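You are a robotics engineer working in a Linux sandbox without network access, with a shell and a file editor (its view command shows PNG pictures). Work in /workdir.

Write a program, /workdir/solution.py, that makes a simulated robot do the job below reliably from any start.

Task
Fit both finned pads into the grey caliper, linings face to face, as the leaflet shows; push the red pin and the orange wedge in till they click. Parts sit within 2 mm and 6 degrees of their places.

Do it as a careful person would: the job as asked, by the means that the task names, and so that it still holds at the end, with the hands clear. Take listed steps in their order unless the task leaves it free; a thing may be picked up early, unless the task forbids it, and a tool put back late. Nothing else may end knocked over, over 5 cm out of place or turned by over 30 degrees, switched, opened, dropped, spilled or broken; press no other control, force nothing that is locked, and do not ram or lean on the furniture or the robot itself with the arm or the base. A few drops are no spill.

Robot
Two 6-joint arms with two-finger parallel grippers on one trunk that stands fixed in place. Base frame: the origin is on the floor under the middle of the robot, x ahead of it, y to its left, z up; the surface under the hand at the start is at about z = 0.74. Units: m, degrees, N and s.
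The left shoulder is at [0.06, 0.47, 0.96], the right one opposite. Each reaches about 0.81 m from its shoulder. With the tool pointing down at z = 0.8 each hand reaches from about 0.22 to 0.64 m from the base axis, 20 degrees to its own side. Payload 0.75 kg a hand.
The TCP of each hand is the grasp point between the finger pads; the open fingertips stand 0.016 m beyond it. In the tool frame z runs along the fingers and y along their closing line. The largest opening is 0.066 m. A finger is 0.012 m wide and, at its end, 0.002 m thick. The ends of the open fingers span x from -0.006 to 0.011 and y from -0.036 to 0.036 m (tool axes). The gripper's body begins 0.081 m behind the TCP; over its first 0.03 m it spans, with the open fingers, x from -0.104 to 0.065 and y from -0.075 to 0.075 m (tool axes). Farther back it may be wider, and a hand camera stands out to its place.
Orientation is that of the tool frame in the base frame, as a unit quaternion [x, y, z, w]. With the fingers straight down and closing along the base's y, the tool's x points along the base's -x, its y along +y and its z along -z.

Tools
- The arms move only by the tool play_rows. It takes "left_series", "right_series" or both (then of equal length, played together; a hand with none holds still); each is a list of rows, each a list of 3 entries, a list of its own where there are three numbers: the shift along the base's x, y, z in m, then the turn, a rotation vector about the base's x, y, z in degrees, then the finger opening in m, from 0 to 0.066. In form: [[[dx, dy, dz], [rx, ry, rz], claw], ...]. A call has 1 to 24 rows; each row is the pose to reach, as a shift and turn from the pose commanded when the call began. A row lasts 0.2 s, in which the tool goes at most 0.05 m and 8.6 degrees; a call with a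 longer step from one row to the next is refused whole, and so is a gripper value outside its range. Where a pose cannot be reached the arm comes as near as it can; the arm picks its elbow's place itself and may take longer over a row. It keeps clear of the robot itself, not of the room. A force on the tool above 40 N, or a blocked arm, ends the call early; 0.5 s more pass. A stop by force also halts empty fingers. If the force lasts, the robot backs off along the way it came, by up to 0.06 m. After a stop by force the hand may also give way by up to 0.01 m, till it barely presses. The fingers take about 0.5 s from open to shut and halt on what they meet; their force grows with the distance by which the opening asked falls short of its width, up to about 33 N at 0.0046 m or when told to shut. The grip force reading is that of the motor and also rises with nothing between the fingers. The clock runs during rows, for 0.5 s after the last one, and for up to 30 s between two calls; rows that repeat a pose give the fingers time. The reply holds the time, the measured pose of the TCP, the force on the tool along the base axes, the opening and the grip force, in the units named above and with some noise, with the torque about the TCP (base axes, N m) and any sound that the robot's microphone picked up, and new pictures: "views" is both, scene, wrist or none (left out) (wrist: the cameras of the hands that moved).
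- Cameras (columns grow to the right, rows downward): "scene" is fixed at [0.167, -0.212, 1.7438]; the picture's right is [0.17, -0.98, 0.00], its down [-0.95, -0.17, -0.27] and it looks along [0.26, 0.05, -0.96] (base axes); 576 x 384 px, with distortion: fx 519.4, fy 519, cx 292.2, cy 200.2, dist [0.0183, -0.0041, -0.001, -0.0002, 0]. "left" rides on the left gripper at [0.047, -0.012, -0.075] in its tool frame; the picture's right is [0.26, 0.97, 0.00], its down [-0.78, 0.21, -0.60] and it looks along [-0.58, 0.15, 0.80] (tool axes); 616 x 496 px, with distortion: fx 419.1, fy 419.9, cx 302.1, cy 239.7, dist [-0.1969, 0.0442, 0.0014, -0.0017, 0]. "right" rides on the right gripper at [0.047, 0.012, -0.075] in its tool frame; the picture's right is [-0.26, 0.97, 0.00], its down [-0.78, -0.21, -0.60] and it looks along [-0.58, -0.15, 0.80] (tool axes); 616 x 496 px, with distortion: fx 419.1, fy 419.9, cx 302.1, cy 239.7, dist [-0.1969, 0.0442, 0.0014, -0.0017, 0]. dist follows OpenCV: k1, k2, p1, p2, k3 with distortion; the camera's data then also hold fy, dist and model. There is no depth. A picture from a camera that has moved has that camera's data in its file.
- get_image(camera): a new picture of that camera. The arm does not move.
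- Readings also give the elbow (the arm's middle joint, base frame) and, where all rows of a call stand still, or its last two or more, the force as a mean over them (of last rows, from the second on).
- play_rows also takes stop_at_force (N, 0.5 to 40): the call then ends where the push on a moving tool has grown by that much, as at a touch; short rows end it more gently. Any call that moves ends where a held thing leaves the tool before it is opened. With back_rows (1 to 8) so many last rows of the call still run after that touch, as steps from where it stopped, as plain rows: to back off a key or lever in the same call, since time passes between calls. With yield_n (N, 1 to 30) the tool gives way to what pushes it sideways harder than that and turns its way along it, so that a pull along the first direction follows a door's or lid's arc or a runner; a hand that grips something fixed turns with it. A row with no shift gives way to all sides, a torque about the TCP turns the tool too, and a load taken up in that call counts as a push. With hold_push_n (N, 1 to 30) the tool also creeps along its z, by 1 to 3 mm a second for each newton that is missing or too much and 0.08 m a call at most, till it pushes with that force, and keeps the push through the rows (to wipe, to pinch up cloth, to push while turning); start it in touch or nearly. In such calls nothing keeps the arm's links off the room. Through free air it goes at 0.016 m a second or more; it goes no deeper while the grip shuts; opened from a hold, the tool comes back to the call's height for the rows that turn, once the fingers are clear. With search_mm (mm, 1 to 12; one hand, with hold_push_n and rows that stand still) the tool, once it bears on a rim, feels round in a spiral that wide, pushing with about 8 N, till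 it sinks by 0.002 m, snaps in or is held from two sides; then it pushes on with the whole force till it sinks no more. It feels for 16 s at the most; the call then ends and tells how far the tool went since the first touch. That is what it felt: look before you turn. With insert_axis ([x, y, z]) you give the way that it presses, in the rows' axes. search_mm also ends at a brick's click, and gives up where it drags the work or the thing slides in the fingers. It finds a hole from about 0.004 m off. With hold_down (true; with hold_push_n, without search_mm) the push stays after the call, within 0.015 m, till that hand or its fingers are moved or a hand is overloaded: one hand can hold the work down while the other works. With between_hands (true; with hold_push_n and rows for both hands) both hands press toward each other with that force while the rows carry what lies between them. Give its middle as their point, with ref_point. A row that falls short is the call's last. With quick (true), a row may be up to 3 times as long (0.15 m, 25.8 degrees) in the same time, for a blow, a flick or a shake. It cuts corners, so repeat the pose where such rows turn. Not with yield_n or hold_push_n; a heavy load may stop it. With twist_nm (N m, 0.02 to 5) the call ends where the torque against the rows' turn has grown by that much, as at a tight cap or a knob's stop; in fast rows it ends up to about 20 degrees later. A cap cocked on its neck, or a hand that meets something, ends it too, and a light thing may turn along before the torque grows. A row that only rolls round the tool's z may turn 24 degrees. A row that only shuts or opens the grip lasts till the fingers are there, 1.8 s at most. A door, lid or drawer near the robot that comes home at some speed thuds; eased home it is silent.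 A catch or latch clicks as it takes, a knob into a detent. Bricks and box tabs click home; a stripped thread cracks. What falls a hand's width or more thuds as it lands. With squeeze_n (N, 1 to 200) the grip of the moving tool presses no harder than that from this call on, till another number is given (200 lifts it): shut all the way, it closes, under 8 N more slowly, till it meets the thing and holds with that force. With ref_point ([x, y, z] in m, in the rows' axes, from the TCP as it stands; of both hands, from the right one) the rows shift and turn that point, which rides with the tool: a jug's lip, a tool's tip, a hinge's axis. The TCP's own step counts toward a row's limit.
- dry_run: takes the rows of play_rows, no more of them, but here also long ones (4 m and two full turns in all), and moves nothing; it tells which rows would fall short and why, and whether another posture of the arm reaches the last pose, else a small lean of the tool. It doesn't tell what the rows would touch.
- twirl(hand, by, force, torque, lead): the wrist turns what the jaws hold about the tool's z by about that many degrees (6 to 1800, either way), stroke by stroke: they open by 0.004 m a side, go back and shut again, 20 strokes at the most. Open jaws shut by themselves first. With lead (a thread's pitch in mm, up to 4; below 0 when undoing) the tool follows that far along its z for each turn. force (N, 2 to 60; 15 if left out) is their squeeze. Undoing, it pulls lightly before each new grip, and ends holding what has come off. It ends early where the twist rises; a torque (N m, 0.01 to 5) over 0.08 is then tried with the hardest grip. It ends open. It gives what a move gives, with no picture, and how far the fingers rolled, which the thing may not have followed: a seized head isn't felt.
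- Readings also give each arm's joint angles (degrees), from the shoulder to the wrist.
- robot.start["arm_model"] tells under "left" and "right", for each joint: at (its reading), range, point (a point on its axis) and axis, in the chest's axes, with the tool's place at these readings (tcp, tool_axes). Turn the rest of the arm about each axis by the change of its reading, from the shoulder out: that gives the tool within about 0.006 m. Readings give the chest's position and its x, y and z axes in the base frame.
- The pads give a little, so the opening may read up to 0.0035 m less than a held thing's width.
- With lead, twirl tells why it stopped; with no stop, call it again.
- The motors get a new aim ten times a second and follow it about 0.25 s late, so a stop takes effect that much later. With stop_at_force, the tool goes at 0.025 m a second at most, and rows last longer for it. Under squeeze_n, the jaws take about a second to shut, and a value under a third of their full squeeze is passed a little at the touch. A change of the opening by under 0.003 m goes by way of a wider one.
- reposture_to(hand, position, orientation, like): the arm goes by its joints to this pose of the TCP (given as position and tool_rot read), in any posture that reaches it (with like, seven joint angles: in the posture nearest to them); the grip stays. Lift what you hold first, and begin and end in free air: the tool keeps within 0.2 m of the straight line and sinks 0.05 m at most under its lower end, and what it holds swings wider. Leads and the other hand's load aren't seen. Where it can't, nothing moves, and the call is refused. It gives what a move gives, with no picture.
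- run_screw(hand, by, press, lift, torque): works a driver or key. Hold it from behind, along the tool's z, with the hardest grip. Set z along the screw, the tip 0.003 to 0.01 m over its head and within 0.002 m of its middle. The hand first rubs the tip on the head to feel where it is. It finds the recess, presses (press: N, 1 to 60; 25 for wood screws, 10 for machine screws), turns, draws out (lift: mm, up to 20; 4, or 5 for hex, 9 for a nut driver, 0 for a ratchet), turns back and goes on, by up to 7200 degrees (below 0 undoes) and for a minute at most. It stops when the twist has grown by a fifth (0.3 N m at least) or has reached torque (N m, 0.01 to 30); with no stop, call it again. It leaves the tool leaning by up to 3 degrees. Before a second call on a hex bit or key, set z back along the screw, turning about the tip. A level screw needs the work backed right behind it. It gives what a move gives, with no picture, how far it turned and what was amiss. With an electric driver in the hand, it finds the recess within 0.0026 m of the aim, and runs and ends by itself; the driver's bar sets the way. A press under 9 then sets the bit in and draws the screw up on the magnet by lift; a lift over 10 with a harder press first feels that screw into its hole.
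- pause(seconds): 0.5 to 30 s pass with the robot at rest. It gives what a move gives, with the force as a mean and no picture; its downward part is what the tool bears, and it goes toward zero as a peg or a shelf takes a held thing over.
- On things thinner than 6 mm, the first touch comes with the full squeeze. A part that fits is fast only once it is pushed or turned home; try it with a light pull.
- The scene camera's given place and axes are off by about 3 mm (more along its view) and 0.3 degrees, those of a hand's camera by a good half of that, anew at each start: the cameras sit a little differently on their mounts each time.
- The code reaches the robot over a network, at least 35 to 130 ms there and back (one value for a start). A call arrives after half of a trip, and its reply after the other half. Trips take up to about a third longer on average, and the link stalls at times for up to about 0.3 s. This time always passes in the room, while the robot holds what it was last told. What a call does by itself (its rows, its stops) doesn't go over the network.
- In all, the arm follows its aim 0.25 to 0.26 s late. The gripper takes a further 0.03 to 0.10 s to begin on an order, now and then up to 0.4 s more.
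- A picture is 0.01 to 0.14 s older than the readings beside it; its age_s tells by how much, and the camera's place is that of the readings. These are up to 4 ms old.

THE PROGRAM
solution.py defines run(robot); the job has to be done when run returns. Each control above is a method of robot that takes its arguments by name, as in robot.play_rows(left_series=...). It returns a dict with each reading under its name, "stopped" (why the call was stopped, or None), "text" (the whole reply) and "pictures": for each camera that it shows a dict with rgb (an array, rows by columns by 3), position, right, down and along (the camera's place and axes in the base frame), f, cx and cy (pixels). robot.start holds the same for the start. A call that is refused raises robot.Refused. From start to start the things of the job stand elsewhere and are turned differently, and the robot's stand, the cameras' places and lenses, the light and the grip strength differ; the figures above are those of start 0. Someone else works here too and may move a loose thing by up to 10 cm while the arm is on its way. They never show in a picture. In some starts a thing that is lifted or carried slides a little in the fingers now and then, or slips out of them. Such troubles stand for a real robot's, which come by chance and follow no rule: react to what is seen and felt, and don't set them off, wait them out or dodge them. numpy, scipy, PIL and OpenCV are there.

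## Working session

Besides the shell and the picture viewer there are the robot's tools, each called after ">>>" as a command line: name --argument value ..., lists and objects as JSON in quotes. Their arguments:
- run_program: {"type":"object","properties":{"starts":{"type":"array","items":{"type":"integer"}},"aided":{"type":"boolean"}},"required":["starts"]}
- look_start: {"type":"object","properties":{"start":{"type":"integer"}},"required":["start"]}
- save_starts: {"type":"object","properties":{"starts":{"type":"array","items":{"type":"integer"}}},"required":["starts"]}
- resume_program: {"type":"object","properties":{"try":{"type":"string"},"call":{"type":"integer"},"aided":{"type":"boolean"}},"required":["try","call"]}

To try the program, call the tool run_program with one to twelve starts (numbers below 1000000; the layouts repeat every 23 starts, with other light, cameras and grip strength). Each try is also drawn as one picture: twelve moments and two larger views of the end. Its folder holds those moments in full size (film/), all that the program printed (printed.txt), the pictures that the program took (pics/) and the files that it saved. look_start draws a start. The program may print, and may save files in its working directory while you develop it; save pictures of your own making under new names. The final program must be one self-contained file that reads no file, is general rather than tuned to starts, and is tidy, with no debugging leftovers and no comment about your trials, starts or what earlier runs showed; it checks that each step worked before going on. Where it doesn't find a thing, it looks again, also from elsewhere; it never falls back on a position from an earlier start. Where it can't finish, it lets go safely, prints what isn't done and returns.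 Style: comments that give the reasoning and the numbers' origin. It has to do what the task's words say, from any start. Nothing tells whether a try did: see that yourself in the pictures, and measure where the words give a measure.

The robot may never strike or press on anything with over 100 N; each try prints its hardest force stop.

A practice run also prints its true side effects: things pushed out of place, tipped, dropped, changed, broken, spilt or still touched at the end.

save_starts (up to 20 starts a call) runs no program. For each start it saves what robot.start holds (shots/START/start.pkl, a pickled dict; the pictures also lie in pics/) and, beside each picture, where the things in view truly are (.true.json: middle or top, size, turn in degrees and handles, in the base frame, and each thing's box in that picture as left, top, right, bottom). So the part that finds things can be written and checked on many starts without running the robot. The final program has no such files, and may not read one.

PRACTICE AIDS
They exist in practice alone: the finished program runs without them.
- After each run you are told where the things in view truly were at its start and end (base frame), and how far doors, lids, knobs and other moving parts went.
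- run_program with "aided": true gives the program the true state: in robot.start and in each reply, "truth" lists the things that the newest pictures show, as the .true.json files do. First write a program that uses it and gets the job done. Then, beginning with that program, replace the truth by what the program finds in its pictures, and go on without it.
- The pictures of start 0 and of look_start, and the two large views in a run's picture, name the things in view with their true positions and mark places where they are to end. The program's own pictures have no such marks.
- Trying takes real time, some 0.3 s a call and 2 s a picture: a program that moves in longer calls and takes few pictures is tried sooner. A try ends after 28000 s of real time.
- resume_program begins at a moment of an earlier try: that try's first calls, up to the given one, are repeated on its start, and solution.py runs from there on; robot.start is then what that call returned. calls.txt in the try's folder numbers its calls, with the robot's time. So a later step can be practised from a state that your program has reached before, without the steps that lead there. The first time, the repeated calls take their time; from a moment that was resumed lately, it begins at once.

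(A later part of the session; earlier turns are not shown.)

```bash
cd /workdir && cat src/30_view.py src/40_belief.py
```

```text
# ---------------------------------------------------------------- seeing


class View:
    """One picture with its lens, its pose in the room and what blocks its sight."""

    def __init__(self, picture):
        self.rgb = balanced(np.asarray(picture["rgb"], np.float32))
        self.K = np.array([[picture["f"], 0, picture["cx"]],
                           [0, picture.get("fy", picture["f"]), picture["cy"]], [0, 0, 1]])
        self.dist = np.array(picture.get("dist", np.zeros(5)), float)
        u, _, vt = np.linalg.svd(np.array([picture[k] for k in ("right", "down", "along")]).T)
        self.at = pose(u @ vt, 1000 * np.asarray(picture["position"]))
        self.free = np.zeros(self.rgb.shape[:2], np.uint8)
        self.free[3:-3, 3:-3] = 1
        # Grain from the median step between neighbours: most of a picture is smooth.
        steps = np.abs(np.diff(self.rgb.mean(2)[::3], axis=1))
        self.grain = 0.6 + float(np.mean(steps[steps <= np.percentile(steps, 80)]))
        self.smooth = cv2.GaussianBlur(self.rgb, (0, 0), 0.6)

    def pixels(self, points):
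        """Pixels of points given in the camera's axes."""
        depth = np.maximum(points[:, 2], 1.0)
        x, y = np.clip(points[:, 0] / depth, -1.6, 1.6), np.clip(points[:, 1] / depth, -1.6, 1.6)
        k1, k2, p1, p2, k3 = self.dist
        r = x * x + y * y
        bend = 1 + r * (k1 + r * (k2 + r * k3))
        bent = np.c_[x * bend + 2 * p1 * x * y + p2 * (r + 2 * x * x),
                     y * bend + p1 * (r + 2 * y * y) + 2 * p2 * x * y]
        return bent * np.diag(self.K)[:2] + self.K[:2, 2]

    def project(self, points):
        return self.pixels(place(inv(self.at), np.atleast_2d(points)))

    def rays(self, pixels):
        flat = cv2.undistortPointsIter(np.asarray(pixels, float).reshape(-1, 1, 2), self.K, self.dist,
                                       None, None, (cv2.TERM_CRITERIA_COUNT, 20, 0))[:, 0]
        return np.c_[flat, np.ones(len(flat))] @ self.at[:3, :3].T

    def on_level(self, pixels, z):
        rays = self.rays(pixels)
        return self.at[:3, 3] + rays * ((z - self.at[2, 3]) / np.minimum(rays[:, 2:], -1e-3))

    def block(self, solids, T, margin):
        """Leave out what these solids, at pose T, cover, and so many pixels round it."""
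        cover = np.zeros_like(self.free)
        for points, _ in solids:
            cv2.fillConvexPoly(cover, cv2.convexHull(self.project(place(T, points)).round().astype(np.int32)), 1)
        self.free[cv2.dilate(cover, cv2.getStructuringElement(cv2.MORPH_ELLIPSE, (2 * margin + 1,) * 2)) > 0] = 0

    def edge_maps(self):
        """For each tone and 16 outward directions: how clear an edge lies near, at half size."""
        small = cv2.GaussianBlur(self.rgb, (0, 0), 1.0)[::2, ::2]
        light = np.log(small.mean(2) + 30)
        slopes = [np.dstack([cv2.Sobel(image, cv2.CV_32F, *order) for order in ((1, 0), (0, 1))]) / 4
                  for image in (light, 2.5 * warmth(small))]
        maps = np.zeros((5, 16, *light.shape), np.float32)
        for k in range(16):
            for tone, slope, sign in ((DARK, slopes[0], 1), (WARM, slopes[1], -1)):
                size = np.linalg.norm(slope, axis=2) + 1e-6
                facing = np.clip(sign * slope @ rz(22.5 * k)[:2, 0] / size, 0, 1) ** 8
                clear = (facing * size / (size + 0.15) * self.free[::2, ::2]).astype(np.float32)
                maps[tone, k] = cv2.GaussianBlur(cv2.dilate(clear, np.ones((2, 2))), (0, 0), 0.7)
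        maps[BRIGHT] = np.roll(maps[DARK], 8, 0)
        maps[PLAIN] = maps[GREY] = np.max([maps[DARK], maps[BRIGHT], maps[WARM], np.roll(maps[WARM], 8, 0)], 0)
        # Print and clutter answer to every direction, which says nothing about a shape.
        for family in maps:
            family -= cv2.GaussianBlur(family.mean(0), (0, 0), 3)
        return maps

    def is_free(self, pixels):
        u, v = np.round(pixels).astype(int).T
        return self.free[np.clip(v, 0, len(self.free) - 1), np.clip(u, 0, self.free.shape[1] - 1)] > 0

    def colours(self, pixels):
        pixels = np.asarray(pixels, np.float32)
        grid = pixels.reshape(len(pixels), -1, 2)
        found = cv2.remap(self.smooth, grid[..., 0], grid[..., 1], cv2.INTER_CUBIC,
                          borderMode=cv2.BORDER_REPLICATE)
        return np.maximum(found, 0).reshape(*pixels.shape[:-1], 3)


def balanced(rgb):
    """The picture without its colour cast: bench and paper, its commonest pale colour, are neutral."""
    lit = rgb[::4, ::4].reshape(-1, 3)
    lit = np.log(lit[(lit.min(1) > 50) & (lit.max(1) < 250)])
    tints, cast = lit - lit[:, 1:2], np.zeros(3)
    for width in (0.15, 0.1, 0.07, 0.05):
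        near = np.exp(-0.5 * np.sum((tints - cast) ** 2, 1) / width ** 2)
        cast = near @ tints / (near.sum() + 20)
    return rgb * np.exp(-np.clip(cast, -0.15, 0.15)).astype(np.float32)


def warmth(rgb):
    return (rgb[..., 0] - 0.6 * rgb[..., 1] - 0.4 * rgb[..., 2]) / (rgb[..., 0] + 25)


class Outline:
    """Where a view should show the edges of a shape at pose T; a sketch has few marks, blocked or not."""

    def __init__(self, view, shape, T, others=(), sketch=False):
        self.view = view
        eye = view.at[:3, 3]
        index, rim = shape.edges_seen(place(inv(T), eye), 110 if sketch else 2000)
        points = place(T, shape.points[index])
        pixels = view.project(points)
        run = view.project(place(T, shape.points[index] + 0.1 * shape.along[index])) - pixels
        scale = view.K[0, 0] / np.maximum(np.linalg.norm(points - eye, axis=1), 1)
        keep = (sketch | view.is_free(pixels)) & (np.linalg.norm(run, axis=1) > 0.025 * scale)
        for other, at in others:
            keep[keep] = ~other.hides(place(inv(at), points[keep]), place(inv(at), eye))
        self.index, self.points, self.pixels = index[keep], points[keep], pixels[keep]
        self.run = unit(run[keep])
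        outward = (shape.n1 + shape.n2)[self.index] @ T[:3, :3].T
        across = self.run[:, ::-1] * [1, -1]
        side = np.sum((view.project(self.points + 0.05 * outward) - self.pixels) * across, 1)
        self.across = across * np.where(side < 0, -1, 1)[:, None]
        self.tone = np.where(rim[keep], shape.tone[self.index], PLAIN)
        # Foreshortened edges crowd their marks, which then count for less.
        weight = np.minimum(np.linalg.norm(run, axis=1) * 10 / scale, 1)
        self.weight, self.hidden = weight[keep], float(weight[~keep].sum())
        self.origin = T[:3, 3]

    def slopes(self):
        """Pixels that each mark moves across its edge for each entry of a nudge."""
        push = np.stack([np.sum((self.view.project(self.points + 0.1 * axis) - self.pixels)
                                * self.across, 1) * 10 for axis in (X, Y, Z)], 1)
        return np.c_[push, np.radians(np.cross(self.points - self.origin, push))]

    def edges_near(self, reach, count=4):
        """Offsets across the outline (pixels) and clarity (0..1) of the picture's edges."""
        steps = np.arange(-reach - 2, reach + 2.1, 0.5)
        grid = (self.pixels[:, None, None] + self.across[:, None, None] * steps[:, None, None]
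                + self.run[:, None, None] * np.array([-1.5, 0, 1.5])[:, None])
        strip = self.view.colours(grid)
        line = strip.mean(2)
        inner, outer = line[:, :-3], line[:, 3:]
        step = np.sqrt(np.mean((outer - inner) ** 2, 2))
        slant = np.sqrt(np.mean((strip[:, :, 2] - strip[:, :, 0]) ** 2, 2))
        slant = (slant[:, 1:-2] + slant[:, 2:-1]) / 2
        clear = np.maximum(step - 0.6 * slant - 0.5 * self.view.grain, 0)
        clear = clear / (clear + 1.5 * self.view.grain + 0.025 * (inner + outer).mean(2))
        lighter, warmer, tone = inner.sum(2) > outer.sum(2), warmth(inner) > warmth(outer), self.tone[:, None]
        clear[((tone == DARK) & lighter) | ((tone == BRIGHT) & ~lighter) | ((tone == WARM) & ~warmer)] *= 0.2
        before, peak, after = step[:, :-2], step[:, 1:-1], step[:, 2:]
        clear = clear[:, 1:-1] * ((peak > before) & (peak >= after))
        top = np.clip(0.5 * (after - before) / np.maximum(2 * peak - before - after, 1e-6), -0.5, 0.5)
        offsets = steps[2:-3] + 0.25 + 0.5 * top
        best = np.argsort(-clear, axis=1)[:, :count]
        return np.take_along_axis(offsets, best, 1), np.take_along_axis(clear, best, 1)

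    def support(self, slack=0.8):
        """How well each mark lies on an edge of the picture, 0..1."""
        if not len(self.index):
            return np.zeros(0)
        offsets, clear = self.edges_near(2)
        return (clear * np.exp(-0.5 * (offsets / slack) ** 2)).max(1)


def paint(view, shape, T, others):
    """How far the faces in sight are warm where they should be and nowhere else, 0..1."""
    wanted = np.isin(shape.spot_tone, (WARM, GREY, DARK))
    points, tones, eye = place(T, shape.spots[wanted]), shape.spot_tone[wanted], view.at[:3, 3]
    seen = view.is_free(view.project(points))
    for other, at in [(shape, T), *others]:
        seen[seen] = ~other.hides(place(inv(at), points[seen]), place(inv(at), eye))
    if not seen.any():
        return 0.0
    warm = np.clip((warmth(view.colours(view.project(points[seen]))) - 0.12) / 0.1, 0, 1)
    right = np.where(tones[seen] == WARM, warm, 1 - warm)
    facing = np.sum(shape.spot_normal[wanted][seen] @ T[:3, :3].T * unit(eye - points[seen]), 1) ** 2
    shares = [facing * (tones[seen] == tone) for tone in set(tones)]
    worst = min((share @ right + 3) / (share.sum() + 4) for share in shares)
    # Blur spoils up to a quarter of the spots, those near edges.
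    return float(min(worst / 0.75, 1))


class Fit:
    """A shape's pose, drawn from a guess onto the edges in a view.

    Each mark is shared among the edges near it, and the tolerance shrinks from the reach
    (pixels) to half a pixel, so that clutter lets go as the true edges take hold."""

    def __init__(self, view, shape, guess, doubt, reach=6, others=(), start=None):
        T = guess if start is None else start
        self.firm = self.prior = np.linalg.inv(doubt)
        for span in [r for r in (16, 10, 6) if r <= reach] + [3, 2]:
            outline = Outline(view, shape, T, others)
            if not len(outline.index):
                break
            J, (offsets, clear) = outline.slopes(), outline.edges_near(span)
            step, drift = np.zeros(6), gap(T, guess)
            for slack in np.geomspace(span / 2, max(span / 5, 0.5), 8):
                miss = offsets - (J @ step)[:, None]
                share = clear ** 2 * np.exp(-0.5 * (miss / slack) ** 2)
                share *= outline.weight[:, None] / (share.sum(1, keepdims=True) + 0.15)
                # Neighbouring marks err alike: about four of them make one measurement.
                trust = 0.25 / slack ** 2
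                self.firm = self.prior + trust * (J.T * share.sum(1)) @ J
                step = np.linalg.solve(self.firm, trust * J.T @ (share * offsets).sum(1) - self.prior @ drift)
            T = nudged(T, step)
        outline = Outline(view, shape, T, others)
        support = float(outline.support() @ outline.weight)
        self.view, self.at, self.count = view, T, float(outline.weight.sum())
        self.score = paint(view, shape, T, others) * support / (self.count + 5)
        # Between rival poses, one that shows little of the shape proves little.
        self.merit = self.score * self.count / (self.count + 0.3 * outline.hidden + 5)


def best_fit(view, shape, guess, doubt, others, starts=()):
    """The best of the fits begun at the guess and, where it is vague, to both sides of it."""
    outline = Outline(view, shape, guess, others)
    if len(outline.index) < 15:
        return None
    root = np.linalg.cholesky(doubt)
    _, sways, ways = np.linalg.svd(outline.slopes() @ root / np.sqrt(len(outline.index)), full_matrices=False)
    starts = [guess, *starts] + [nudged(guess, sign * root @ way) for way in ways[sways > 4] for sign in (0.8, -0.8)]
    fits = [Fit(view, shape, guess, doubt, 1.5 * norm(sways) + 2, others, start) for start in starts]
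    return max(fits, key=lambda fit: fit.merit)


def seek(view, shape, stances, low, high, count):
    """The likeliest poses of a shape that stands in one of the stances, anywhere in an area."""
    maps, tile, found = view.edge_maps, 50, []
    pitch = 2.5 * (view.at[2, 3] - BENCH) / view.K[0, 0]
    steps = np.arange(-tile / 2, tile / 2, pitch) + pitch / 2
    steps = np.array(list(itertools.product(steps, steps)), np.float32)
    for spot in itertools.product(*[np.arange(a + tile / 2, b + tile / 2, tile) for a, b in zip(low, high)]):
        if not view.is_free(view.project(np.c_[steps[::7] + spot, np.full(len(steps[::7]), BENCH)])).any():
            continue
        for stance in stances:
            T = shift([*spot, BENCH]) @ stance
            outline = Outline(view, shape, T, sketch=True)
            points, pixels, across = outline.points, outline.pixels, outline.across
            drift = np.stack([view.project(points + axis) - pixels for axis in (X, Y)]).astype(np.float32)
            u, v = (np.clip((pixels[:, k] + steps @ drift[..., k]) / 2 + 1, 0, maps.shape[3 - k] - 1).astype(int)
                    for k in (0, 1))
            way = np.round(np.arctan2(across[:, 1], across[:, 0]) * 8 / np.pi).astype(int) % 16
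            weight = outline.weight * np.where(outline.tone == PLAIN, 1, 2)
            scores = maps[outline.tone, way, v, u] @ weight / weight.sum()
            found.append((scores.max(), shift([*steps[scores.argmax()], 0]) @ T))
    best = []
    for score, T in sorted(found, key=lambda item: -item[0]):
        if len(best) == count:
            break
        if all(np.abs(place(T - other, shape.corners)).max() > 12 for _, other in best):
            best.append((score, T))
    return best


# ---------------------------------------------------------------- what is known, and how well


class Unknown:
    """Six numbers of the filter: a pose, or one value for each joint."""

    def __init__(self, value, first):
        self.value, self.rows = value, slice(first, first + 6)

    def moved(self, step):
        return nudged(self.value, step) if self.value.ndim == 2 else self.value + step


class Belief:
    """One Kalman filter over the arms' errors and the things' poses.

    Every picture of a thing that stands still thus also calibrates the arm that took it."""

    def __init__(self):
        self.unknowns, self.doubt = [], np.zeros((0, 0))

    def add(self, value, doubt):
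        self.unknowns.append(Unknown(value, len(self.doubt)))
        self.doubt = block_diag(self.doubt, doubt)
        return self.unknowns[-1]

    def loosen(self, unknown, doubt):
        self.doubt[unknown.rows, unknown.rows] += doubt

    def reset(self, unknown, value):
        unknown.value = value
        self.doubt[unknown.rows] = self.doubt[:, unknown.rows] = 0

    def expect(self, function, unknowns):
        """A pose that depends on these unknowns, and its slopes by all numbers of the filter."""
        value, slopes = function(), np.zeros((6, len(self.doubt)))
        for unknown in unknowns:
            kept = unknown.value
            for k, step in enumerate(0.01 * np.eye(6)):
                unknown.value = unknown.moved(step)
                slopes[:, unknown.rows.start + k] = gap(function(), value) / 0.01
                unknown.value = kept
        return value, slopes

    def learn(self, function, unknowns, fit, floor):
        """Take in what a fit adds to its prior. Repeated, since first errors reach ten degrees."""
        noise = np.linalg.inv(fit.firm - fit.prior + 1e-5 * np.eye(6))
        held_back = noise @ fit.prior @ gap(fit.at, function())
        values, step = [unknown.value for unknown in self.unknowns], np.zeros(len(self.doubt))
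        for _ in range(3):
            expected, slopes = self.expect(function, unknowns)
            total = slopes @ self.doubt @ slopes.T + floor + noise
            gain = np.linalg.solve(total, slopes @ self.doubt).T
            step = gain @ (gap(fit.at, expected) + held_back + slopes @ step)
            for unknown, value in zip(self.unknowns, values):
                unknown.value = value
                unknown.value = unknown.moved(step[unknown.rows])
        self.doubt -= gain @ total @ gain.T
        self.doubt = (self.doubt + self.doubt.T) / 2
```

```bash
cd /workdir && cat src/50_arm.py src/60_sight.py
```

```text
# ---------------------------------------------------------------- the arms
# Links and joint ranges are those of robot.start["arm_model"].

UPPER_ARM, FOREARM, WRIST = np.array([60.0, 0, 300]), 300.0, 199.7
# A few degrees inside the ranges, and clear of the straight elbow (11.3) and straight wrist (0).
JOINTS_LOW = np.array([-100, -60, 27, -130, 12, -171])
JOINTS_HIGH = np.array([100, 66, 160, 130, 122, 171])
WIDE = 66.0


class Trouble(Exception):
    """A step did not go as planned."""


def links(q):
    """The joints' axes, points on them and the tool's pose, all from the shoulder."""
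    upper = rz(q[0]) @ ry(q[1])
    fore = upper @ ry(q[2])
    rolled = fore @ rz(q[3])
    hand = rolled @ ry(q[4]) @ rz(q[5])
    elbow = upper @ UPPER_ARM
    wrist = elbow + FOREARM * fore[:, 2]
    axes = np.array([Z, upper[:, 1], upper[:, 1], fore[:, 2], rolled[:, 1], hand[:, 2]])
    return axes, np.array([0 * Z, 0 * Z, elbow, wrist, wrist, wrist]), pose(hand, wrist + WRIST * hand[:, 2])


def forward(q):
    return links(q)[2]


def jacobian(q):
    axes, points, tool = links(q)
    return np.c_[np.radians(np.cross(axes, tool[:3, 3] - points)), axes].T


def backward(T):
    """Joint angles for a tool pose, elbow up; out of reach, the arm points at it."""
    wrist, upper = T[:3, 3] - WRIST * T[:3, 2], norm(UPPER_ARM)
    bend = np.arccos(np.clip((wrist @ wrist - upper ** 2 - FOREARM ** 2) / (2 * upper * FOREARM), -1, 1))
    lean = np.arctan2(norm(wrist[:2]), wrist[2]) - np.arctan2(FOREARM * np.sin(bend), upper + FOREARM * np.cos(bend))
    crank = np.arctan2(UPPER_ARM[0], UPPER_ARM[2])
    M = (rz(heading(wrist)) @ ry(np.degrees(lean + bend))).T @ T[:3, :3]
    return np.r_[heading(wrist), np.degrees([lean - crank, bend + crank, np.arctan2(M[1, 2], M[0, 2]),
                                             np.arccos(np.clip(M[2, 2], -1, 1)), np.arctan2(M[2, 1], -M[2, 0])])]


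def dead_band(q):
    """Middle and half width of the range of command less angle in which each joint sticks.

    Fitted to resting readings; both grow with the lever on which the hand's weight acts."""
    axes, points, tool = links(q)
    lever = np.cross(place(tool, [0, 0, -100]) - points, axes)[:, 2] / 100
    return (np.array([0, 1.1, -0.3, 0, 0, 0]) - lever * [0, 0.354, 0, 0.57, 0.36, 0],
            np.array([0.12, 0.19, 0.36, 0.11, 0.16, 0.15]) + np.abs(lever) * [0, 0.185, 0, 0, 0, 0])


def between(q, goal, mm, degrees):
    """Postures from q (left out) to the goal, with the tool's steps no longer than this."""
    tools = [forward(q + (goal - q) * t) for t in np.linspace(0, 1, 7)]
    steps = np.array([gap(a, b) for a, b in zip(tools, tools[1:])]).reshape(-1, 2, 3)
    count = int(6 * (np.linalg.norm(steps, axis=2) / [mm, degrees]).max()) + 1
    return [q + (goal - q) * (k + 1) / count for k in range(count)]


class Arm:
    """An arm whose true pose is reckoned from its readings and whose friction is allowed for."""

    def __init__(self, robot, name, belief):
        self.robot, self.name, self.belief = robot, name, belief
        self.side = 1 if name == "left" else -1
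        self.shoulder = np.array([60.0, 470 * self.side, 960])
        # The tool lies off its reading as if each joint, the wrist's above all, had a false
        # zero and the shoulder stood a little elsewhere; the slack takes up the small rest.
        self.base = belief.add(shift(self.shoulder), spread((5, 4, 1.5), 0.2))
        self.zeros = belief.add(np.zeros(6), spread((0.5, 0.25, 0.3), (2.5, 2, 2.5)))
        self.slack = belief.add(pose(), spread(0.25, 0.08))
        self.unknowns = [self.base, self.zeros, self.slack]
        self.mount = pose(rz(90 - 14.87 * self.side) @ rx(-36.7) @ ry(-0.07 * self.side), [47, -12.3 * self.side, -75.4])
        self.opening, self.squeeze = WIDE, 200
        self.lag = np.zeros((2, 6))  # what the dead band's lower and upper edge have proved to be off
        self.clicks = 0
        self._read(robot.start)
        self.command = self.last_seen = self.q
        # High over its own side of the bench, out of the other arm's way.
        self.parked = self.nearest(pose(ry(180), [300, 340 * self.side, 1030]))

    def _read(self, reply):
        q = np.array(reply[self.name + "_joint angles"])[[0, 1, 3, 4, 5, 6]]
        q *= [-self.side, 1, 1, -self.side, 1, -self.side]
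        read = pose(Rotation.from_quat(reply[self.name + "_tool_rot"]).as_matrix(),
                    1000 * np.array(reply[self.name + "_position"]) - self.shoulder)
        # Angles and pose are both rounded; together they tell more than either.
        rows = np.vstack([jacobian(q), 1.5 * np.eye(6)])
        self.q = q + np.linalg.lstsq(rows, np.r_[gap(read, forward(q)), np.zeros(6)], rcond=None)[0]
        self.width = 1000 * reply[self.name + "_width"]

    def tool(self, q):
        return self.base.value @ forward(q + self.zeros.value) @ self.slack.value

    @property
    def at(self):
        return self.tool(self.q)

    def nearest(self, T):
        q = backward(inv(self.base.value) @ T @ inv(self.slack.value)) - self.zeros.value
        return np.clip(q, JOINTS_LOW, JOINTS_HIGH)

    def solve(self, T):
        """The readings at which the tool truly is at T, or None."""
        q = self.nearest(T)
        return q if np.all(q > JOINTS_LOW) and np.all(q < JOINTS_HIGH) else None

    def _play(self, commands, **options):
        """Send joint commands as rows, which may span 50 mm and 8.6 degrees, 24 to a call."""
        commands = [c for a, b in zip([self.command] + commands, commands) for c in between(a, b, 45, 8)]
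        while commands:
            batch, commands = commands[:24], commands[24:]
            steps = [gap(forward(c), forward(self.command)) for c in batch]
            rows = [[(s[:3] / 1000).tolist(), s[3:].tolist(), self.opening / 1000] for s in steps]
            try:
                reply = self.robot.play_rows(**{self.name + "_series": rows}, squeeze_n=self.squeeze, **options)
            except self.robot.Refused as refusal:
                raise Trouble(f"a move of the {self.name} arm was refused: {refusal}")
            self._read(reply)
            self.clicks += "click" in reply["text"].lower()
            self.command = self.q if reply["stopped"] else batch[-1]
            if reply["stopped"]:
                raise Trouble(f"the {self.name} arm was stopped: {reply['stopped']}")
        return reply

    def park(self):
        """Rows count from a command that no reading shows; a move to a given pose makes it known."""
        T = shift(self.shoulder) @ forward(self.parked)
        reply = self.robot.reposture_to(hand=self.name, position=(T[:3, 3] / 1000).tolist(),
                                        orientation=Rotation.from_matrix(T[:3, :3]).as_quat().tolist())
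        self._read(reply)
        self.command = self.parked

    def _aim(self, q, way):
        """The command that takes each joint to q going this way (-1..1); 0 holds it at rest."""
        middle, half = dead_band(q)
        return q + middle + way * half + (self.lag[0] * (1 - way) + self.lag[1] * (1 + way)) / 2

    def follow(self, path, free=True):
        """Go through these postures. In free air, what is missed at the end corrects the lag."""
        before, commands = self.q, []
        least = 0.06 / np.maximum(np.linalg.norm(jacobian(before)[:3], axis=0), 1)
        needed = np.abs(np.array(path) - before).max(0) > least
        for a, b in zip([before] + path, path):
            way = np.sign(b - a) * needed
            commands.append(self._aim(np.where(needed, b, before), way))
        self._play(commands + commands[-1:])
        miss = (path[-1] - self.q) * needed
        if free and np.abs(path[-1] - before).max() > 8:
            self.lag += 0.8 * miss
        elif free:
            self.lag += miss * [0.45 - 0.25 * way, 0.45 + 0.25 * way]

    def line(self, T, pace, start=None):
        """Postures along the straight way to T, so many mm apart, or None."""
        start = self.at if start is None else start
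        step = gap(T, start)
        count = int(max(norm(step[:3]), 2 * norm(step[3:])) / pace) + 1
        path = [self.solve(nudged(start, step * (k + 1) / count)) for k in range(count)]
        return None if any(q is None for q in path) else path

    def glide(self, T, pace=6, free=True):
        path = self.line(T, pace)
        if path is None:
            raise Trouble(f"the {self.name} arm does not reach {T[:3, 3].round()}")
        self.follow(path, free)

    def settle(self, T, within=0.3):
        """Go to T and correct until the readings agree; each move lands about 0.3 mm astray."""
        for _ in range(7):
            miss = gap(T, self.at)
            if norm(miss[:3]) < within and norm(miss[3:]) < 1.5 * within:
                break
            self.glide(T)

    def rest(self, rows=1, **options):
        """Hold still with the commands in the middle of the dead bands, where nothing creeps."""
        return self._play([self._aim(self.q, 0)] * rows, **options)

    def grip(self, opening, squeeze=200):
        self.opening, self.squeeze = opening, squeeze
        self.rest(3)

    def camera(self, q):
        return self.tool(q) @ self.mount

    def picture(self):
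        view = View(self.rest(views="wrist")["pictures"][self.name])
        view.arm, view.q, view.width = self, self.q, self.width
        return view

    def take_up(self, view):
        """Make a view ready for the filter; the farther the arm has gone, the newer its slack."""
        view.at = self.camera(view.q)
        view.block(finger_solids(view.width), self.tool(view.q), 4)
        moved = min(np.abs(view.q - self.last_seen).max() / 20, 1)
        self.belief.loosen(self.slack, spread(0.13, 0.035) * moved)
        self.last_seen = view.q
        return view

    def find_mount(self, views):
        """The camera sits a few mm off its nominal place; the open fingers in its pictures tell how."""
        fingers = Shape([(place(inv(self.mount), points), tone) for points, tone in finger_solids(WIDE)[:2]], 1.0)
        steps = []
        for view in views:
            view.at = pose()
            steps.append(gap(best_fit(view, fingers, pose(), spread(2.5, 0.15), []).at, pose()))
        self.mount = self.mount @ inv(nudged(pose(), np.median(steps, axis=0)))


# ---------------------------------------------------------------- the things and their places


class Thing:
    """Something whose pose the filter keeps, in the room or in the axes of what holds it."""

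    def __init__(self, name, shape, stances, belief):
        self.name, self.shape, self.stances, self.belief = name, shape, stances, belief
        self.unknown = belief.add(pose(), spread(1, 1))
        self.holder, self.known = None, False

    @property
    def at(self):
        return (self.holder.at if self.holder else pose()) @ self.unknown.value

    @property
    def middle(self):
        return place(self.at, self.shape.middle)

    @property
    def unknowns(self):
        return [self.unknown] + (self.holder.unknowns if self.holder else [])

    def put(self, T, shifts, turns, holder=None, pivot=None):
        """Begin afresh at pose T in the room."""
        self.holder, self.known = holder, True
        self.belief.reset(self.unknown, inv(holder.at) @ T if holder else T)
        self.loosen(shifts, turns, pivot)

    def loosen(self, shifts, turns, pivot=None):
        """It may have moved by about so much, in its holder's axes and round a point of its own."""
        pivot = self.shape.middle if pivot is None else pivot
        self.belief.loosen(self.unknown, about(spread(shifts, turns), self.unknown.value, pivot))


class Sight:
    """Finds and tracks the things in the hand cameras' pictures."""

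    # Share of a shape's edges that must show. True fits reach 0.4 to 0.8, false ones 0.25.
    SURE = 0.33

    def __init__(self, belief):
        self.belief = belief
        self.caliper = Thing("caliper", CALIPER, stances(CALIPER, [0], range(-18, 19, 6)), belief)
        self.leaflet = Thing("leaflet", LEAFLET, [], belief)
        self.pad_board = Thing("pad board", PAD_BOARD, stances(PAD_BOARD, [0], range(0, 180, 6)), belief)
        self.pin_board = Thing("pin board", PIN_BOARD, stances(PIN_BOARD, [0], range(0, 360, 6)), belief)
        # A loose pad lies on its fins and its lower edge, or on its lining.
        self.pads = [Thing("pad", PAD, stances(PAD, (76, -96), range(0, 360, 12)), belief) for _ in range(2)]
        self.pin = Thing("pin", PIN, stances(PIN, [-3], range(0, 360, 8)), belief)
        self.wedge = Thing("wedge", WEDGE, stances(WEDGE, [88.5], range(0, 360, 10)), belief)
        self.things = [self.caliper, self.leaflet, self.pad_board, self.pin_board, *self.pads, self.pin, self.wedge]

    def others(self, thing):
        return [(t.shape, t.at) for t in self.things if t.known and t is not thing]

    def see(self, view, thing, starts=()):
        """Fit a thing in a view and learn from it. Gives the fit, or None if it isn't there."""
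        arm = view.arm
        view.at = arm.camera(view.q)
        unknowns = list(dict.fromkeys(arm.unknowns + thing.unknowns))

        def apparent():
            return view.at @ inv(arm.camera(view.q)) @ thing.at

        expected, slopes = self.belief.expect(apparent, unknowns)
        # However sharp the picture, lens and model err by a tenth of a millimetre or so.
        sight = thing.middle - view.at[:3, 3]
        floor = spread(0.1, np.degrees(0.15 / thing.shape.size))
        floor[:3, :3] += np.outer(sight, sight) * (0.002 + 0.1 / thing.shape.size) ** 2
        floor = about(floor, expected, thing.shape.middle)
        doubt = slopes @ self.belief.doubt @ slopes.T + floor
        fit = best_fit(view, thing.shape, expected, 2 ** 2 * doubt, self.others(thing), starts)
        if fit and fit.score < 1.4 * self.SURE:
            wider = best_fit(view, thing.shape, expected, 5 ** 2 * doubt, self.others(thing))
            fit = wider if wider.merit > 1.15 * fit.merit else fit
        if fit is None or fit.score < self.SURE:
            return None
        self.belief.learn(apparent, unknowns, fit, floor)
        view.at = arm.camera(view.q)
        return fit

    def candidates(self, view, thing, low, high):
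        """Fits of a thing in any of its stances within an area, the best first."""
        others = self.others(thing)
        loose = thing.shape.size < 60  # small parts may lie on or lean against the rest
        doubt = spread((6, 6, 6), (12, 12, 8)) if loose else spread(8, (2, 2, 4))
        fits = [Fit(view, thing.shape, T, about(doubt, T, thing.shape.middle), 6, others)
                for _, T in seek(view, thing.shape, thing.stances, low, high, 8 if loose else 3)]
        return sorted(fits, key=lambda fit: -fit.merit)

    def resting(self, thing, T, view):
        """Depth is what a picture tells worst: slide T along the line of sight till it lies on something."""
        sight = unit(place(T, thing.shape.middle) - view.at[:3, 3])
        grounds = [(SURROUNDINGS[0], self.caliper.at)] + self.others(thing)
        depth = -8.0
        for _ in range(8):
            depth += min(apart(thing.shape, shift(depth * sight) @ T, *ground, 3) for ground in grounds)
        return shift(np.clip(depth, -8, 8) * sight) @ T

    def find_leaflet(self, views):
        """Its foot is the line behind the caliper along which the bench gives way to white paper."""
        along, best = np.arange(-400, 401, 10), 0
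        for yaw, x in itertools.product(range(-20, 21), range(55, 190, 2)):
            T = self.caliper.at @ pose(rz(yaw), [x, 0, 0])
            step = np.zeros(len(along))
            for view in views:
                bench, paper = (view.project(place(T, np.c_[along * 0 + dx, along, along * 0])) for dx in (-3, 3))
                rise = np.log((view.colours(paper).sum(1) + 30) / (view.colours(bench).sum(1) + 30))
                step = np.maximum(step, np.minimum(rise, 0.3) * view.is_free(bench) * view.is_free(paper))
            sums = np.convolve(step, np.ones(42), "same")
            if sums.max() > best:
                best = sums.max()
                self.leaflet.put(T @ shift([0, along[sums.argmax()], 0]), 3, 1)
```

```bash
cd /workdir && cat src/65_cell.py src/70_hands.py src/80_job.py
```

```text
# ---------------------------------------------------------------- getting about


def strain(q):
    """How awkward a posture is: near a straight elbow or wrist, or near the end of a joint."""
    if q is None:
        return np.inf
    low, high = np.array([-90, -50, 58, -115, 25, -160]), np.array([90, 60, 150, 115, 108, 160])
    return float(np.sum(((q - np.clip(q, low, high)) / 10) ** 2))


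def cheapest(options, extra):
    """The best of these (cost, ...) options; extra(...) adds the costs that are slow to reckon."""
    best, least = None, np.inf
    for cost, *option in sorted(options, key=lambda option: option[0]):
        if cost >= least:
            break
        cost += extra(*option)
        if cost < least:
            best, least = option, cost
    return best, least


class Cell(Sight):
    """Both arms among the things: looks round, and moves one arm at a time without touching."""

    def __init__(self, robot):
        super().__init__(Belief())
        self.arms = [Arm(robot, name, self.belief) for name in ("right", "left")]

    def obstacles(self, *but):
        """Shapes and poses of all that is in the way, the bench first."""
        things = [(t.shape, t.at) for t in self.things if t.known and t not in but and t.holder not in self.arms]
        return [(shape, self.caliper.at) for shape in SURROUNDINGS if self.caliper.known] + things

    @staticmethod
    def room(T, opening, obstacles, enough, loads=()):
        """How near a hand at T comes to anything, up to enough; its body keeps 5 mm more."""
        bodies = [(FINGER, T @ np.diag([1, side, 1, 1]) @ shift([0, opening / 2, 0]), 0) for side in (1, -1)]
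        for shape, at, spare in bodies + [(HAND, T, 5)] + [(shape, T @ held, 0) for shape, held in loads]:
            for other, there in obstacles:
                enough = apart(shape, at, other, there, enough + spare) - spare
                if enough < 0:
                    return enough
        return enough

    def travel(self, arm, goal):
        """Go to a posture, with the other arm parked: directly, or lifted over what is in the way."""
        for other in self.arms:
            if other is not arm and goal is not arm.parked and np.abs(other.q - other.parked).max() > 8:
                self.travel(other, other.parked)
        obstacles = self.obstacles()
        loads = [(t.shape, t.unknown.value) for t in self.things if t.holder is arm]

        def room(q):
            return self.room(arm.tool(q), max(arm.width, arm.opening), obstacles, 25, loads)

        def lifted(q, height):
            return arm.nearest(shift(height * Z) @ arm.tool(q))

        # The arm cuts corners and sags by some mm; only at its ends may a way be tight.
        ends = [(arm.tool(q)[:3, 3], min(room(q), 10) - 1) for q in (arm.q, goal)]
        lifts = sorted(itertools.product((0, 40, 90, 150), repeat=2), key=sum)
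        routes = [[lifted(arm.q, a), *via, lifted(goal, b), goal] for via in ([], [arm.parked]) for a, b in lifts]
        for route in routes:
            way = [q for a, b in zip([arm.q] + route, route) for q in between(a, b, 15, 8)]
            if all(room(q) > min(20, *[least + 0.2 * norm(arm.tool(q)[:3, 3] - end) for end, least in ends])
                   for q in way[::3] + way):
                return arm.follow([b for a, b in zip([arm.q] + route, route) if np.abs(a - b).max() > 0.01] or [goal])
        raise Trouble(f"no free way for the {arm.name} arm")

    def viewpoints(self, arm, point, distance):
        """Postures in which the camera has the point in the free upper part of its picture."""
        tilts = [np.eye(3)] + [turn(tilt * rz(way) @ X) for tilt in (18, 36, 52) for way in range(0, 360, 30)]
        found = [(arm.solve(pose(tilt @ rz(roll) @ rx(180), point) @ pose(rx(-12), -distance * Z) @ inv(arm.mount)),
                  angle(tilt[:, 2], Z)) for tilt in tilts for roll in range(0, 360, 30)]
        return [(q, tilt) for q, tilt in found if q is not None and arm.tool(q)[2, 2] < -0.3]

    def look(self, arm, q):
        self.travel(arm, q)
        return arm.take_up(arm.picture())

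    def look_at(self, thing, distance, arms, earlier=()):
        """A picture that shows as much of a thing as can be, and from elsewhere than earlier ones."""
        options, obstacles, spots = [], self.obstacles(), place(thing.at, thing.shape.points[::10])
        for arm in arms:
            for q, tilt in self.viewpoints(arm, thing.middle, distance):
                sight = arm.camera(q)[:3, 3] - thing.middle
                alike = sum(max(0, 45 - angle(sight, view.at[:3, 3] - thing.middle)) / 15
                            + max(0, 90 - norm(q - view.q)) / 45 for view in earlier)
                options.append((strain(q) / 2 + tilt / 40 + norm(q - arm.q) / 200 + alike, arm, q))

        def hindrance(arm, q):
            if self.room(arm.tool(q), WIDE, obstacles, 25) < 25:
                return np.inf
            eye = arm.camera(q)[:3, 3]
            return 6 * sum(shape.hides(place(inv(at), spots), place(inv(at), eye)).mean()
                           for shape, at in self.others(thing))

        best, _ = cheapest(options, hindrance)
        if not best:
            raise Trouble(f"no hand gets a view of the {thing.name}")
        best[0].opening = WIDE
        return self.look(*best)

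    def overview(self, arm, y, x=420):
        """The posture that shows the bench's whole depth round this y, from 360 mm above it."""
        across = rx(-arm.side * max(230 - arm.side * y, 0) / 13)  # spares the elbow its full stretch
        return arm.nearest(pose(across @ ry(-14) @ rz(90) @ rx(180), [x, y, BENCH]) @ shift(-360 * Z) @ inv(arm.mount))

    def survey(self):
        """Look over the bench with both hands, calibrate them on the caliper and find all things."""
        for arm in sorted(self.arms, key=lambda arm: -arm.side * arm.at[1, 3]):
            arm.park()
        views = []
        for arm, ys in zip(self.arms, ((-230, -130, -30), (290, 170, 50))):
            own = []
            for y in ys:
                self.travel(arm, self.overview(arm, y))
                own.append(arm.picture())
            arm.find_mount(own)
            views += [arm.take_up(view) for view in own]
        self.calibrate(views)
        for view in views:
            view.at = view.arm.camera(view.q)
        self.find_leaflet(views)
        return views

    def calibrate(self, views):
        fits = [fit for view in views for fit in self.candidates(view, self.caliper, (380, -220), (580, 230))[:1]]
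        fits = sorted([fit for fit in fits if fit.merit > self.SURE], key=lambda fit: -fit.merit)
        if not fits:
            raise Trouble("the caliper is not to be seen")
        seen = [(fit.view, inv(fit.view.at) @ fit.at) for fit in fits]
        # It is bolted flat to the bench, which gives the arms their level and height.
        T = fits[0].at
        self.caliper.put(pose(rz(heading(T[:, 0])), [*T[:2, 3], BENCH]), (25, 25, 1.5), (0.15, 0.15, 6), pivot=0 * Z)
        for view, T in seen:
            self.see(view, self.caliper, [view.arm.camera(view.q) @ T])
        for arm in self.arms[::-1]:
            earlier = []
            for distance in (330, 270, 270):
                view = self.look_at(self.caliper, distance, [arm], earlier)
                earlier.append(view)
                if not self.see(view, self.caliper):
                    spot = self.caliper.at[:2, 3]
                    fits = self.candidates(view, self.caliper, spot - 75, spot + 75)
                    self.see(view, self.caliper, [fit.at for fit in fits])


# ---------------------------------------------------------------- taking and laying down

TIPS = np.array([3.25, 0, 16.4])  # the middle of the fingertips in the tool's axes
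STAND_OFF = 40  # from so far back along the fingers the camera has a part in full view


def leaning(lean):
    """Tool axes that close along x and lean from straight down towards y, the camera uppermost."""
    return rx(-lean) @ rz(-90 if lean > 0 else 90) @ rx(180)


class Grip:
    """The tool's pose in a part's axes, with the fingertips so far past a point of the part."""

    def __init__(self, point, width, axes, depth, play, cost):
        self.point, self.width, self.opening, self.cost = np.array(point, float), width, width + 2 * play, cost
        self.tool = pose(axes, point) @ shift(depth * Z - TIPS)


# A pad is held by the ends of its fins and the wedge by the edges of its tab: both then hang in
# the camera's sight between the fingers. The pin is held by its head and points up the picture.
GRIPS = {
    PAD: [Grip((0, -3.4, 33.2), 28, leaning(side * lean), depth, play,
               ((lean - 55) / 30) ** 2 + (3 - depth) / 2 + (5.5 - play) / 2)
          for side in (1, -1) for lean in range(20, 101, 8) for depth in (3, 1.5) for play in (5.5, 2.5)],
    PIN: [Grip((0, 4, 0), 8, ry(roll) @ leaning(-lean), 1.5, 7, ((lean - 45) / 12) ** 2 + (roll / 25) ** 2)
          for lean in range(15, 56, 5) for roll in (0, 15, -15, 30, -30)],
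    WEDGE: [Grip((0, 0, 47), 27.6, leaning(side * lean), 3, 6, ((lean - 45) / 20) ** 2)
            for side in (1, -1) for lean in range(25, 91, 5)],
}


class Hands(Cell):
    """Takes the small parts and lays them down."""

    @staticmethod
    def reach_cost(arm, T, grip):
        """The strain of taking a part that lies at T."""
        cost = strain(arm.solve(T @ grip.tool))
        return cost if cost == np.inf else max(cost, strain(arm.solve(T @ grip.tool @ shift(-STAND_OFF * Z))))

    def room_cost(self, thing, T, grip):
        """How tight it is for the fingers, open, shut and on their way in, round a thing at T."""
        (bench, *rest), tool = self.obstacles(thing), T @ grip.tool
        if self.room(tool, grip.opening, [bench], 1) < 0.6:
            return np.inf
        room = 5
        for back, opening in ((0, grip.opening), (0, grip.width), (8, grip.opening), (22, grip.opening)):
            room = self.room(tool @ shift(-back * Z), opening, rest, room)
            if room < 0.6:
                return np.inf
        return 3 / room - 0.6

    def watch(self, arm, thing):
        """A picture from where the hand is; learns from what stands near, and then from the thing."""
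        view = arm.take_up(arm.picture())
        self.see_fixtures(view, thing.middle)
        return self.see(view, thing)

    def see_fixtures(self, view, near):
        for fixture in (self.caliper, self.pad_board, self.pin_board):
            outline = Outline(view, fixture.shape, fixture.at, self.others(fixture))
            if fixture.known and norm(fixture.middle - near) < 170 and outline.weight.sum() > 0.5 * outline.hidden:
                if fixture is not self.caliper:
                    fixture.loosen((0.3, 0.3, 0), (0, 0, 0.2))
                self.see(view, fixture)

    def take(self, thing, arm, grip, lift):
        """Grip a thing, raise it and see how it sits in the fingers."""
        arm.opening = max(grip.opening, 45)
        self.travel(arm, arm.nearest(thing.at @ grip.tool @ shift(-STAND_OFF * Z)))
        thing.loosen((1.5, 1.5, 0.2), 1.5)
        for back in (12, 0):
            if not self.watch(arm, thing):
                raise Trouble(f"the {thing.name} is not where it was")
            if self.room(thing.at @ grip.tool, grip.opening, self.obstacles(thing)[1:], 1) < 0:
                raise Trouble(f"there is no room for the fingers at the {thing.name}")
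            arm.opening = grip.opening
            arm.settle(thing.at @ grip.tool @ shift(-back * Z), 0.5)
        arm.grip(0)
        if not grip.width - 4.5 < arm.width < grip.width + 2:
            arm.grip(grip.opening)
            raise Trouble(f"the fingers missed the {thing.name}")
        # The fingers centre it and square it up, but it may turn about their closing line.
        thing.put(thing.at, 0.7, (2, 3, 2), arm, grip.point)
        arm.glide(shift(lift * Z) @ arm.at, 4, free=False)
        if not self.watch(arm, thing):
            raise Trouble(f"the {thing.name} is not to be seen in the fingers")

    def free_places(self, thing):
        """Poses in which a thing could lie on the bench before the robot, clear of everything."""
        _, *rest = self.obstacles(thing)
        front = self.caliper.at[0, 3] - 205  # 50 mm from the bench's edge
        spots = np.array([(x, y, BENCH + 3) for x in np.arange(front, 480, 25) for y in range(-150, 151, 25)])
        free = np.min([shape.distance(place(inv(at), spots)) for shape, at in rest], axis=0)
        order = np.argsort(np.hypot(spots[:, 0] - 300, 1.5 * spots[:, 1]) - 4 * np.minimum(free, 50))
        return [shift(spot - 3 * Z) @ stance for spot in spots[order][free[order] > 33][:10] for stance in thing.stances[::2]]

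    def lay_down(self, thing, arm, grip, T):
        tool = shift(0.7 * Z) @ T @ inv(thing.unknown.value)
        self.travel(arm, arm.nearest(shift(25 * Z) @ tool))
        arm.settle(shift(6 * Z) @ tool, 1)
        arm.glide(tool, 2, free=False)
        arm.grip(grip.opening)
        thing.put(T, 2, 4)
        arm.glide(arm.at @ shift(-25 * Z))


# ---------------------------------------------------------------- the job


class Seat:
    """Where a part belongs, in the caliper's axes, and how it gets there."""

    def __init__(self, name, point, turns, way, mouth, releases):
        self.name, self.point, self.way = name, np.array(point, float), way
        self.turns = turns  # the turns in which the part may sit there
        self.mouth = mouth  # how far short of its seat the part first meets the caliper
        self.releases = releases  # how far short of it the fingers may let go

    def at(self, R, short=0):
        return pose(R, self.point - short * self.way)


class Job(Hands):
    def __init__(self, robot):
        super().__init__(robot)
        drops = (2, 5, 8, 11, 14)
        self.seats = [Seat("first pad", (0, -4.5, 74), [rz(0)], -Z, 26, drops),
                      Seat("second pad", (0, 4.5, 74), [rz(180)], -Z, 26, drops),
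                      Seat("pin", (0, -32, 95.5), [ry(roll) for roll in range(-60, 61, 12)], Y, 41, (0, 5, 20)),
                      Seat("wedge", (0, 0, 77.7), [rz(0), rz(180)], -Z, 35.5, (0, 3, 6))]

    def find_all(self, views):
        spot = self.caliper.at[:2, 3]
        low, high = spot - [250, 290], spot + [150, 310]
        for board in (self.pin_board, self.pad_board):
            fit = max((fit for view in views[::2] for fit in self.candidates(view, board, low, high)), key=lambda fit: fit.merit)
            board.put(pose(rz(heading(fit.at[:, 0])), [*fit.at[:2, 3], BENCH]), (4, 4, 0.5), (0.3, 0.3, 2))
            self.see(fit.view, board)
        self.pin.put(self.pin_board.at @ shift([-35, -21.3, 26]), (0.7, 3, 0.7), (2, 0.1, 2))
        self.wedge.put(self.pin_board.at @ shift([35, 0, 12]), 1, (3, 2, 2))
        fits = sorted((fit for view in views for fit in self.candidates(view, self.pads[0], low, high)), key=lambda fit: -fit.merit)
        for pad in self.pads:
            pad.put(self.resting(pad, fits[0].at, fits[0].view), (2, 2, 0.7), 8)
            fits = [fit for fit in fits if norm(place(fit.at, PAD.middle) - pad.middle) > 20]

    def seat_cost(self, arm, seat, R, tool):
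        """The strain of bringing a part, held with the tool at this pose in its axes, to its seat."""
        return max(strain(arm.solve(self.caliper.at @ seat.at(R, short) @ tool)) for short in (seat.mouth + 12, seat.releases[0]))

    def release(self, thing, seat, R, tool, grip):
        """How far short of the seat the fingers have to let go, or None."""
        obstacles = self.obstacles(thing)
        for short in seat.releases:
            T = self.caliper.at @ seat.at(R, short) @ tool
            if all(self.room(T, opening, obstacles, 2) > 0.8 for opening in (grip.width, grip.width + 6)):
                return short
        return None

    def fitting_grips(self, thing, seat):
        """The (cost, arm, grip) with which a part can be brought into its seat."""
        found = []
        for arm, grip in itertools.product(self.arms, GRIPS[thing.shape]):
            def early(R):
                short = self.release(thing, seat, R, grip.tool, grip)
                return np.inf if short is None else short / 10
            best, cost = cheapest([(self.seat_cost(arm, seat, R, grip.tool), R) for R in seat.turns], early)
            if best:
                found.append((cost + grip.cost, arm, grip))
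        return sorted(found, key=lambda option: option[0])

    def plan(self, things, seat):
        """Which part to take, with which arm and grip, and where to lay it down first, if anywhere."""
        fitting = self.fitting_grips(things[0], seat)
        if not fitting:
            raise Trouble(f"no hand reaches the seat of the {seat.name}")
        direct, cost = cheapest([(cost + self.reach_cost(arm, thing.at, grip), thing, arm, grip)
                                 for thing in things for cost, arm, grip in fitting],
                                lambda thing, arm, grip: self.room_cost(thing, thing.at, grip))
        if cost < fitting[0][0] + 6:
            return *direct, None, cost
        options = []
        for thing in things:
            firsts = sorted([(grip.cost + reach + self.room_cost(thing, thing.at, grip), arm, grip)
                             for arm in self.arms for grip in GRIPS[thing.shape]
                             if (reach := self.reach_cost(arm, thing.at, grip)) < np.inf], key=lambda option: option[0])
            for T in self.free_places(thing):
                seconds = [(cost + self.reach_cost(arm, T, grip), grip) for cost, arm, grip in fitting
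                           if (T @ grip.tool)[2, 2] < -0.6][:6]
                for first, arm, grip in firsts[:6]:
                    first += self.reach_cost(arm, T, grip)
                    options += [(first + second, thing, arm, grip, T, then) for second, then in seconds]
        relay, more = cheapest(options, lambda thing, arm, grip, T, then:
                               self.room_cost(thing, shift(2 * Z) @ T, grip) + self.room_cost(thing, T, then))
        if more + 4 < cost:
            return *relay[:4], more
        if not direct:
            raise Trouble(f"no hand can take the {things[0].name} as it lies")
        return *direct, None, cost
```

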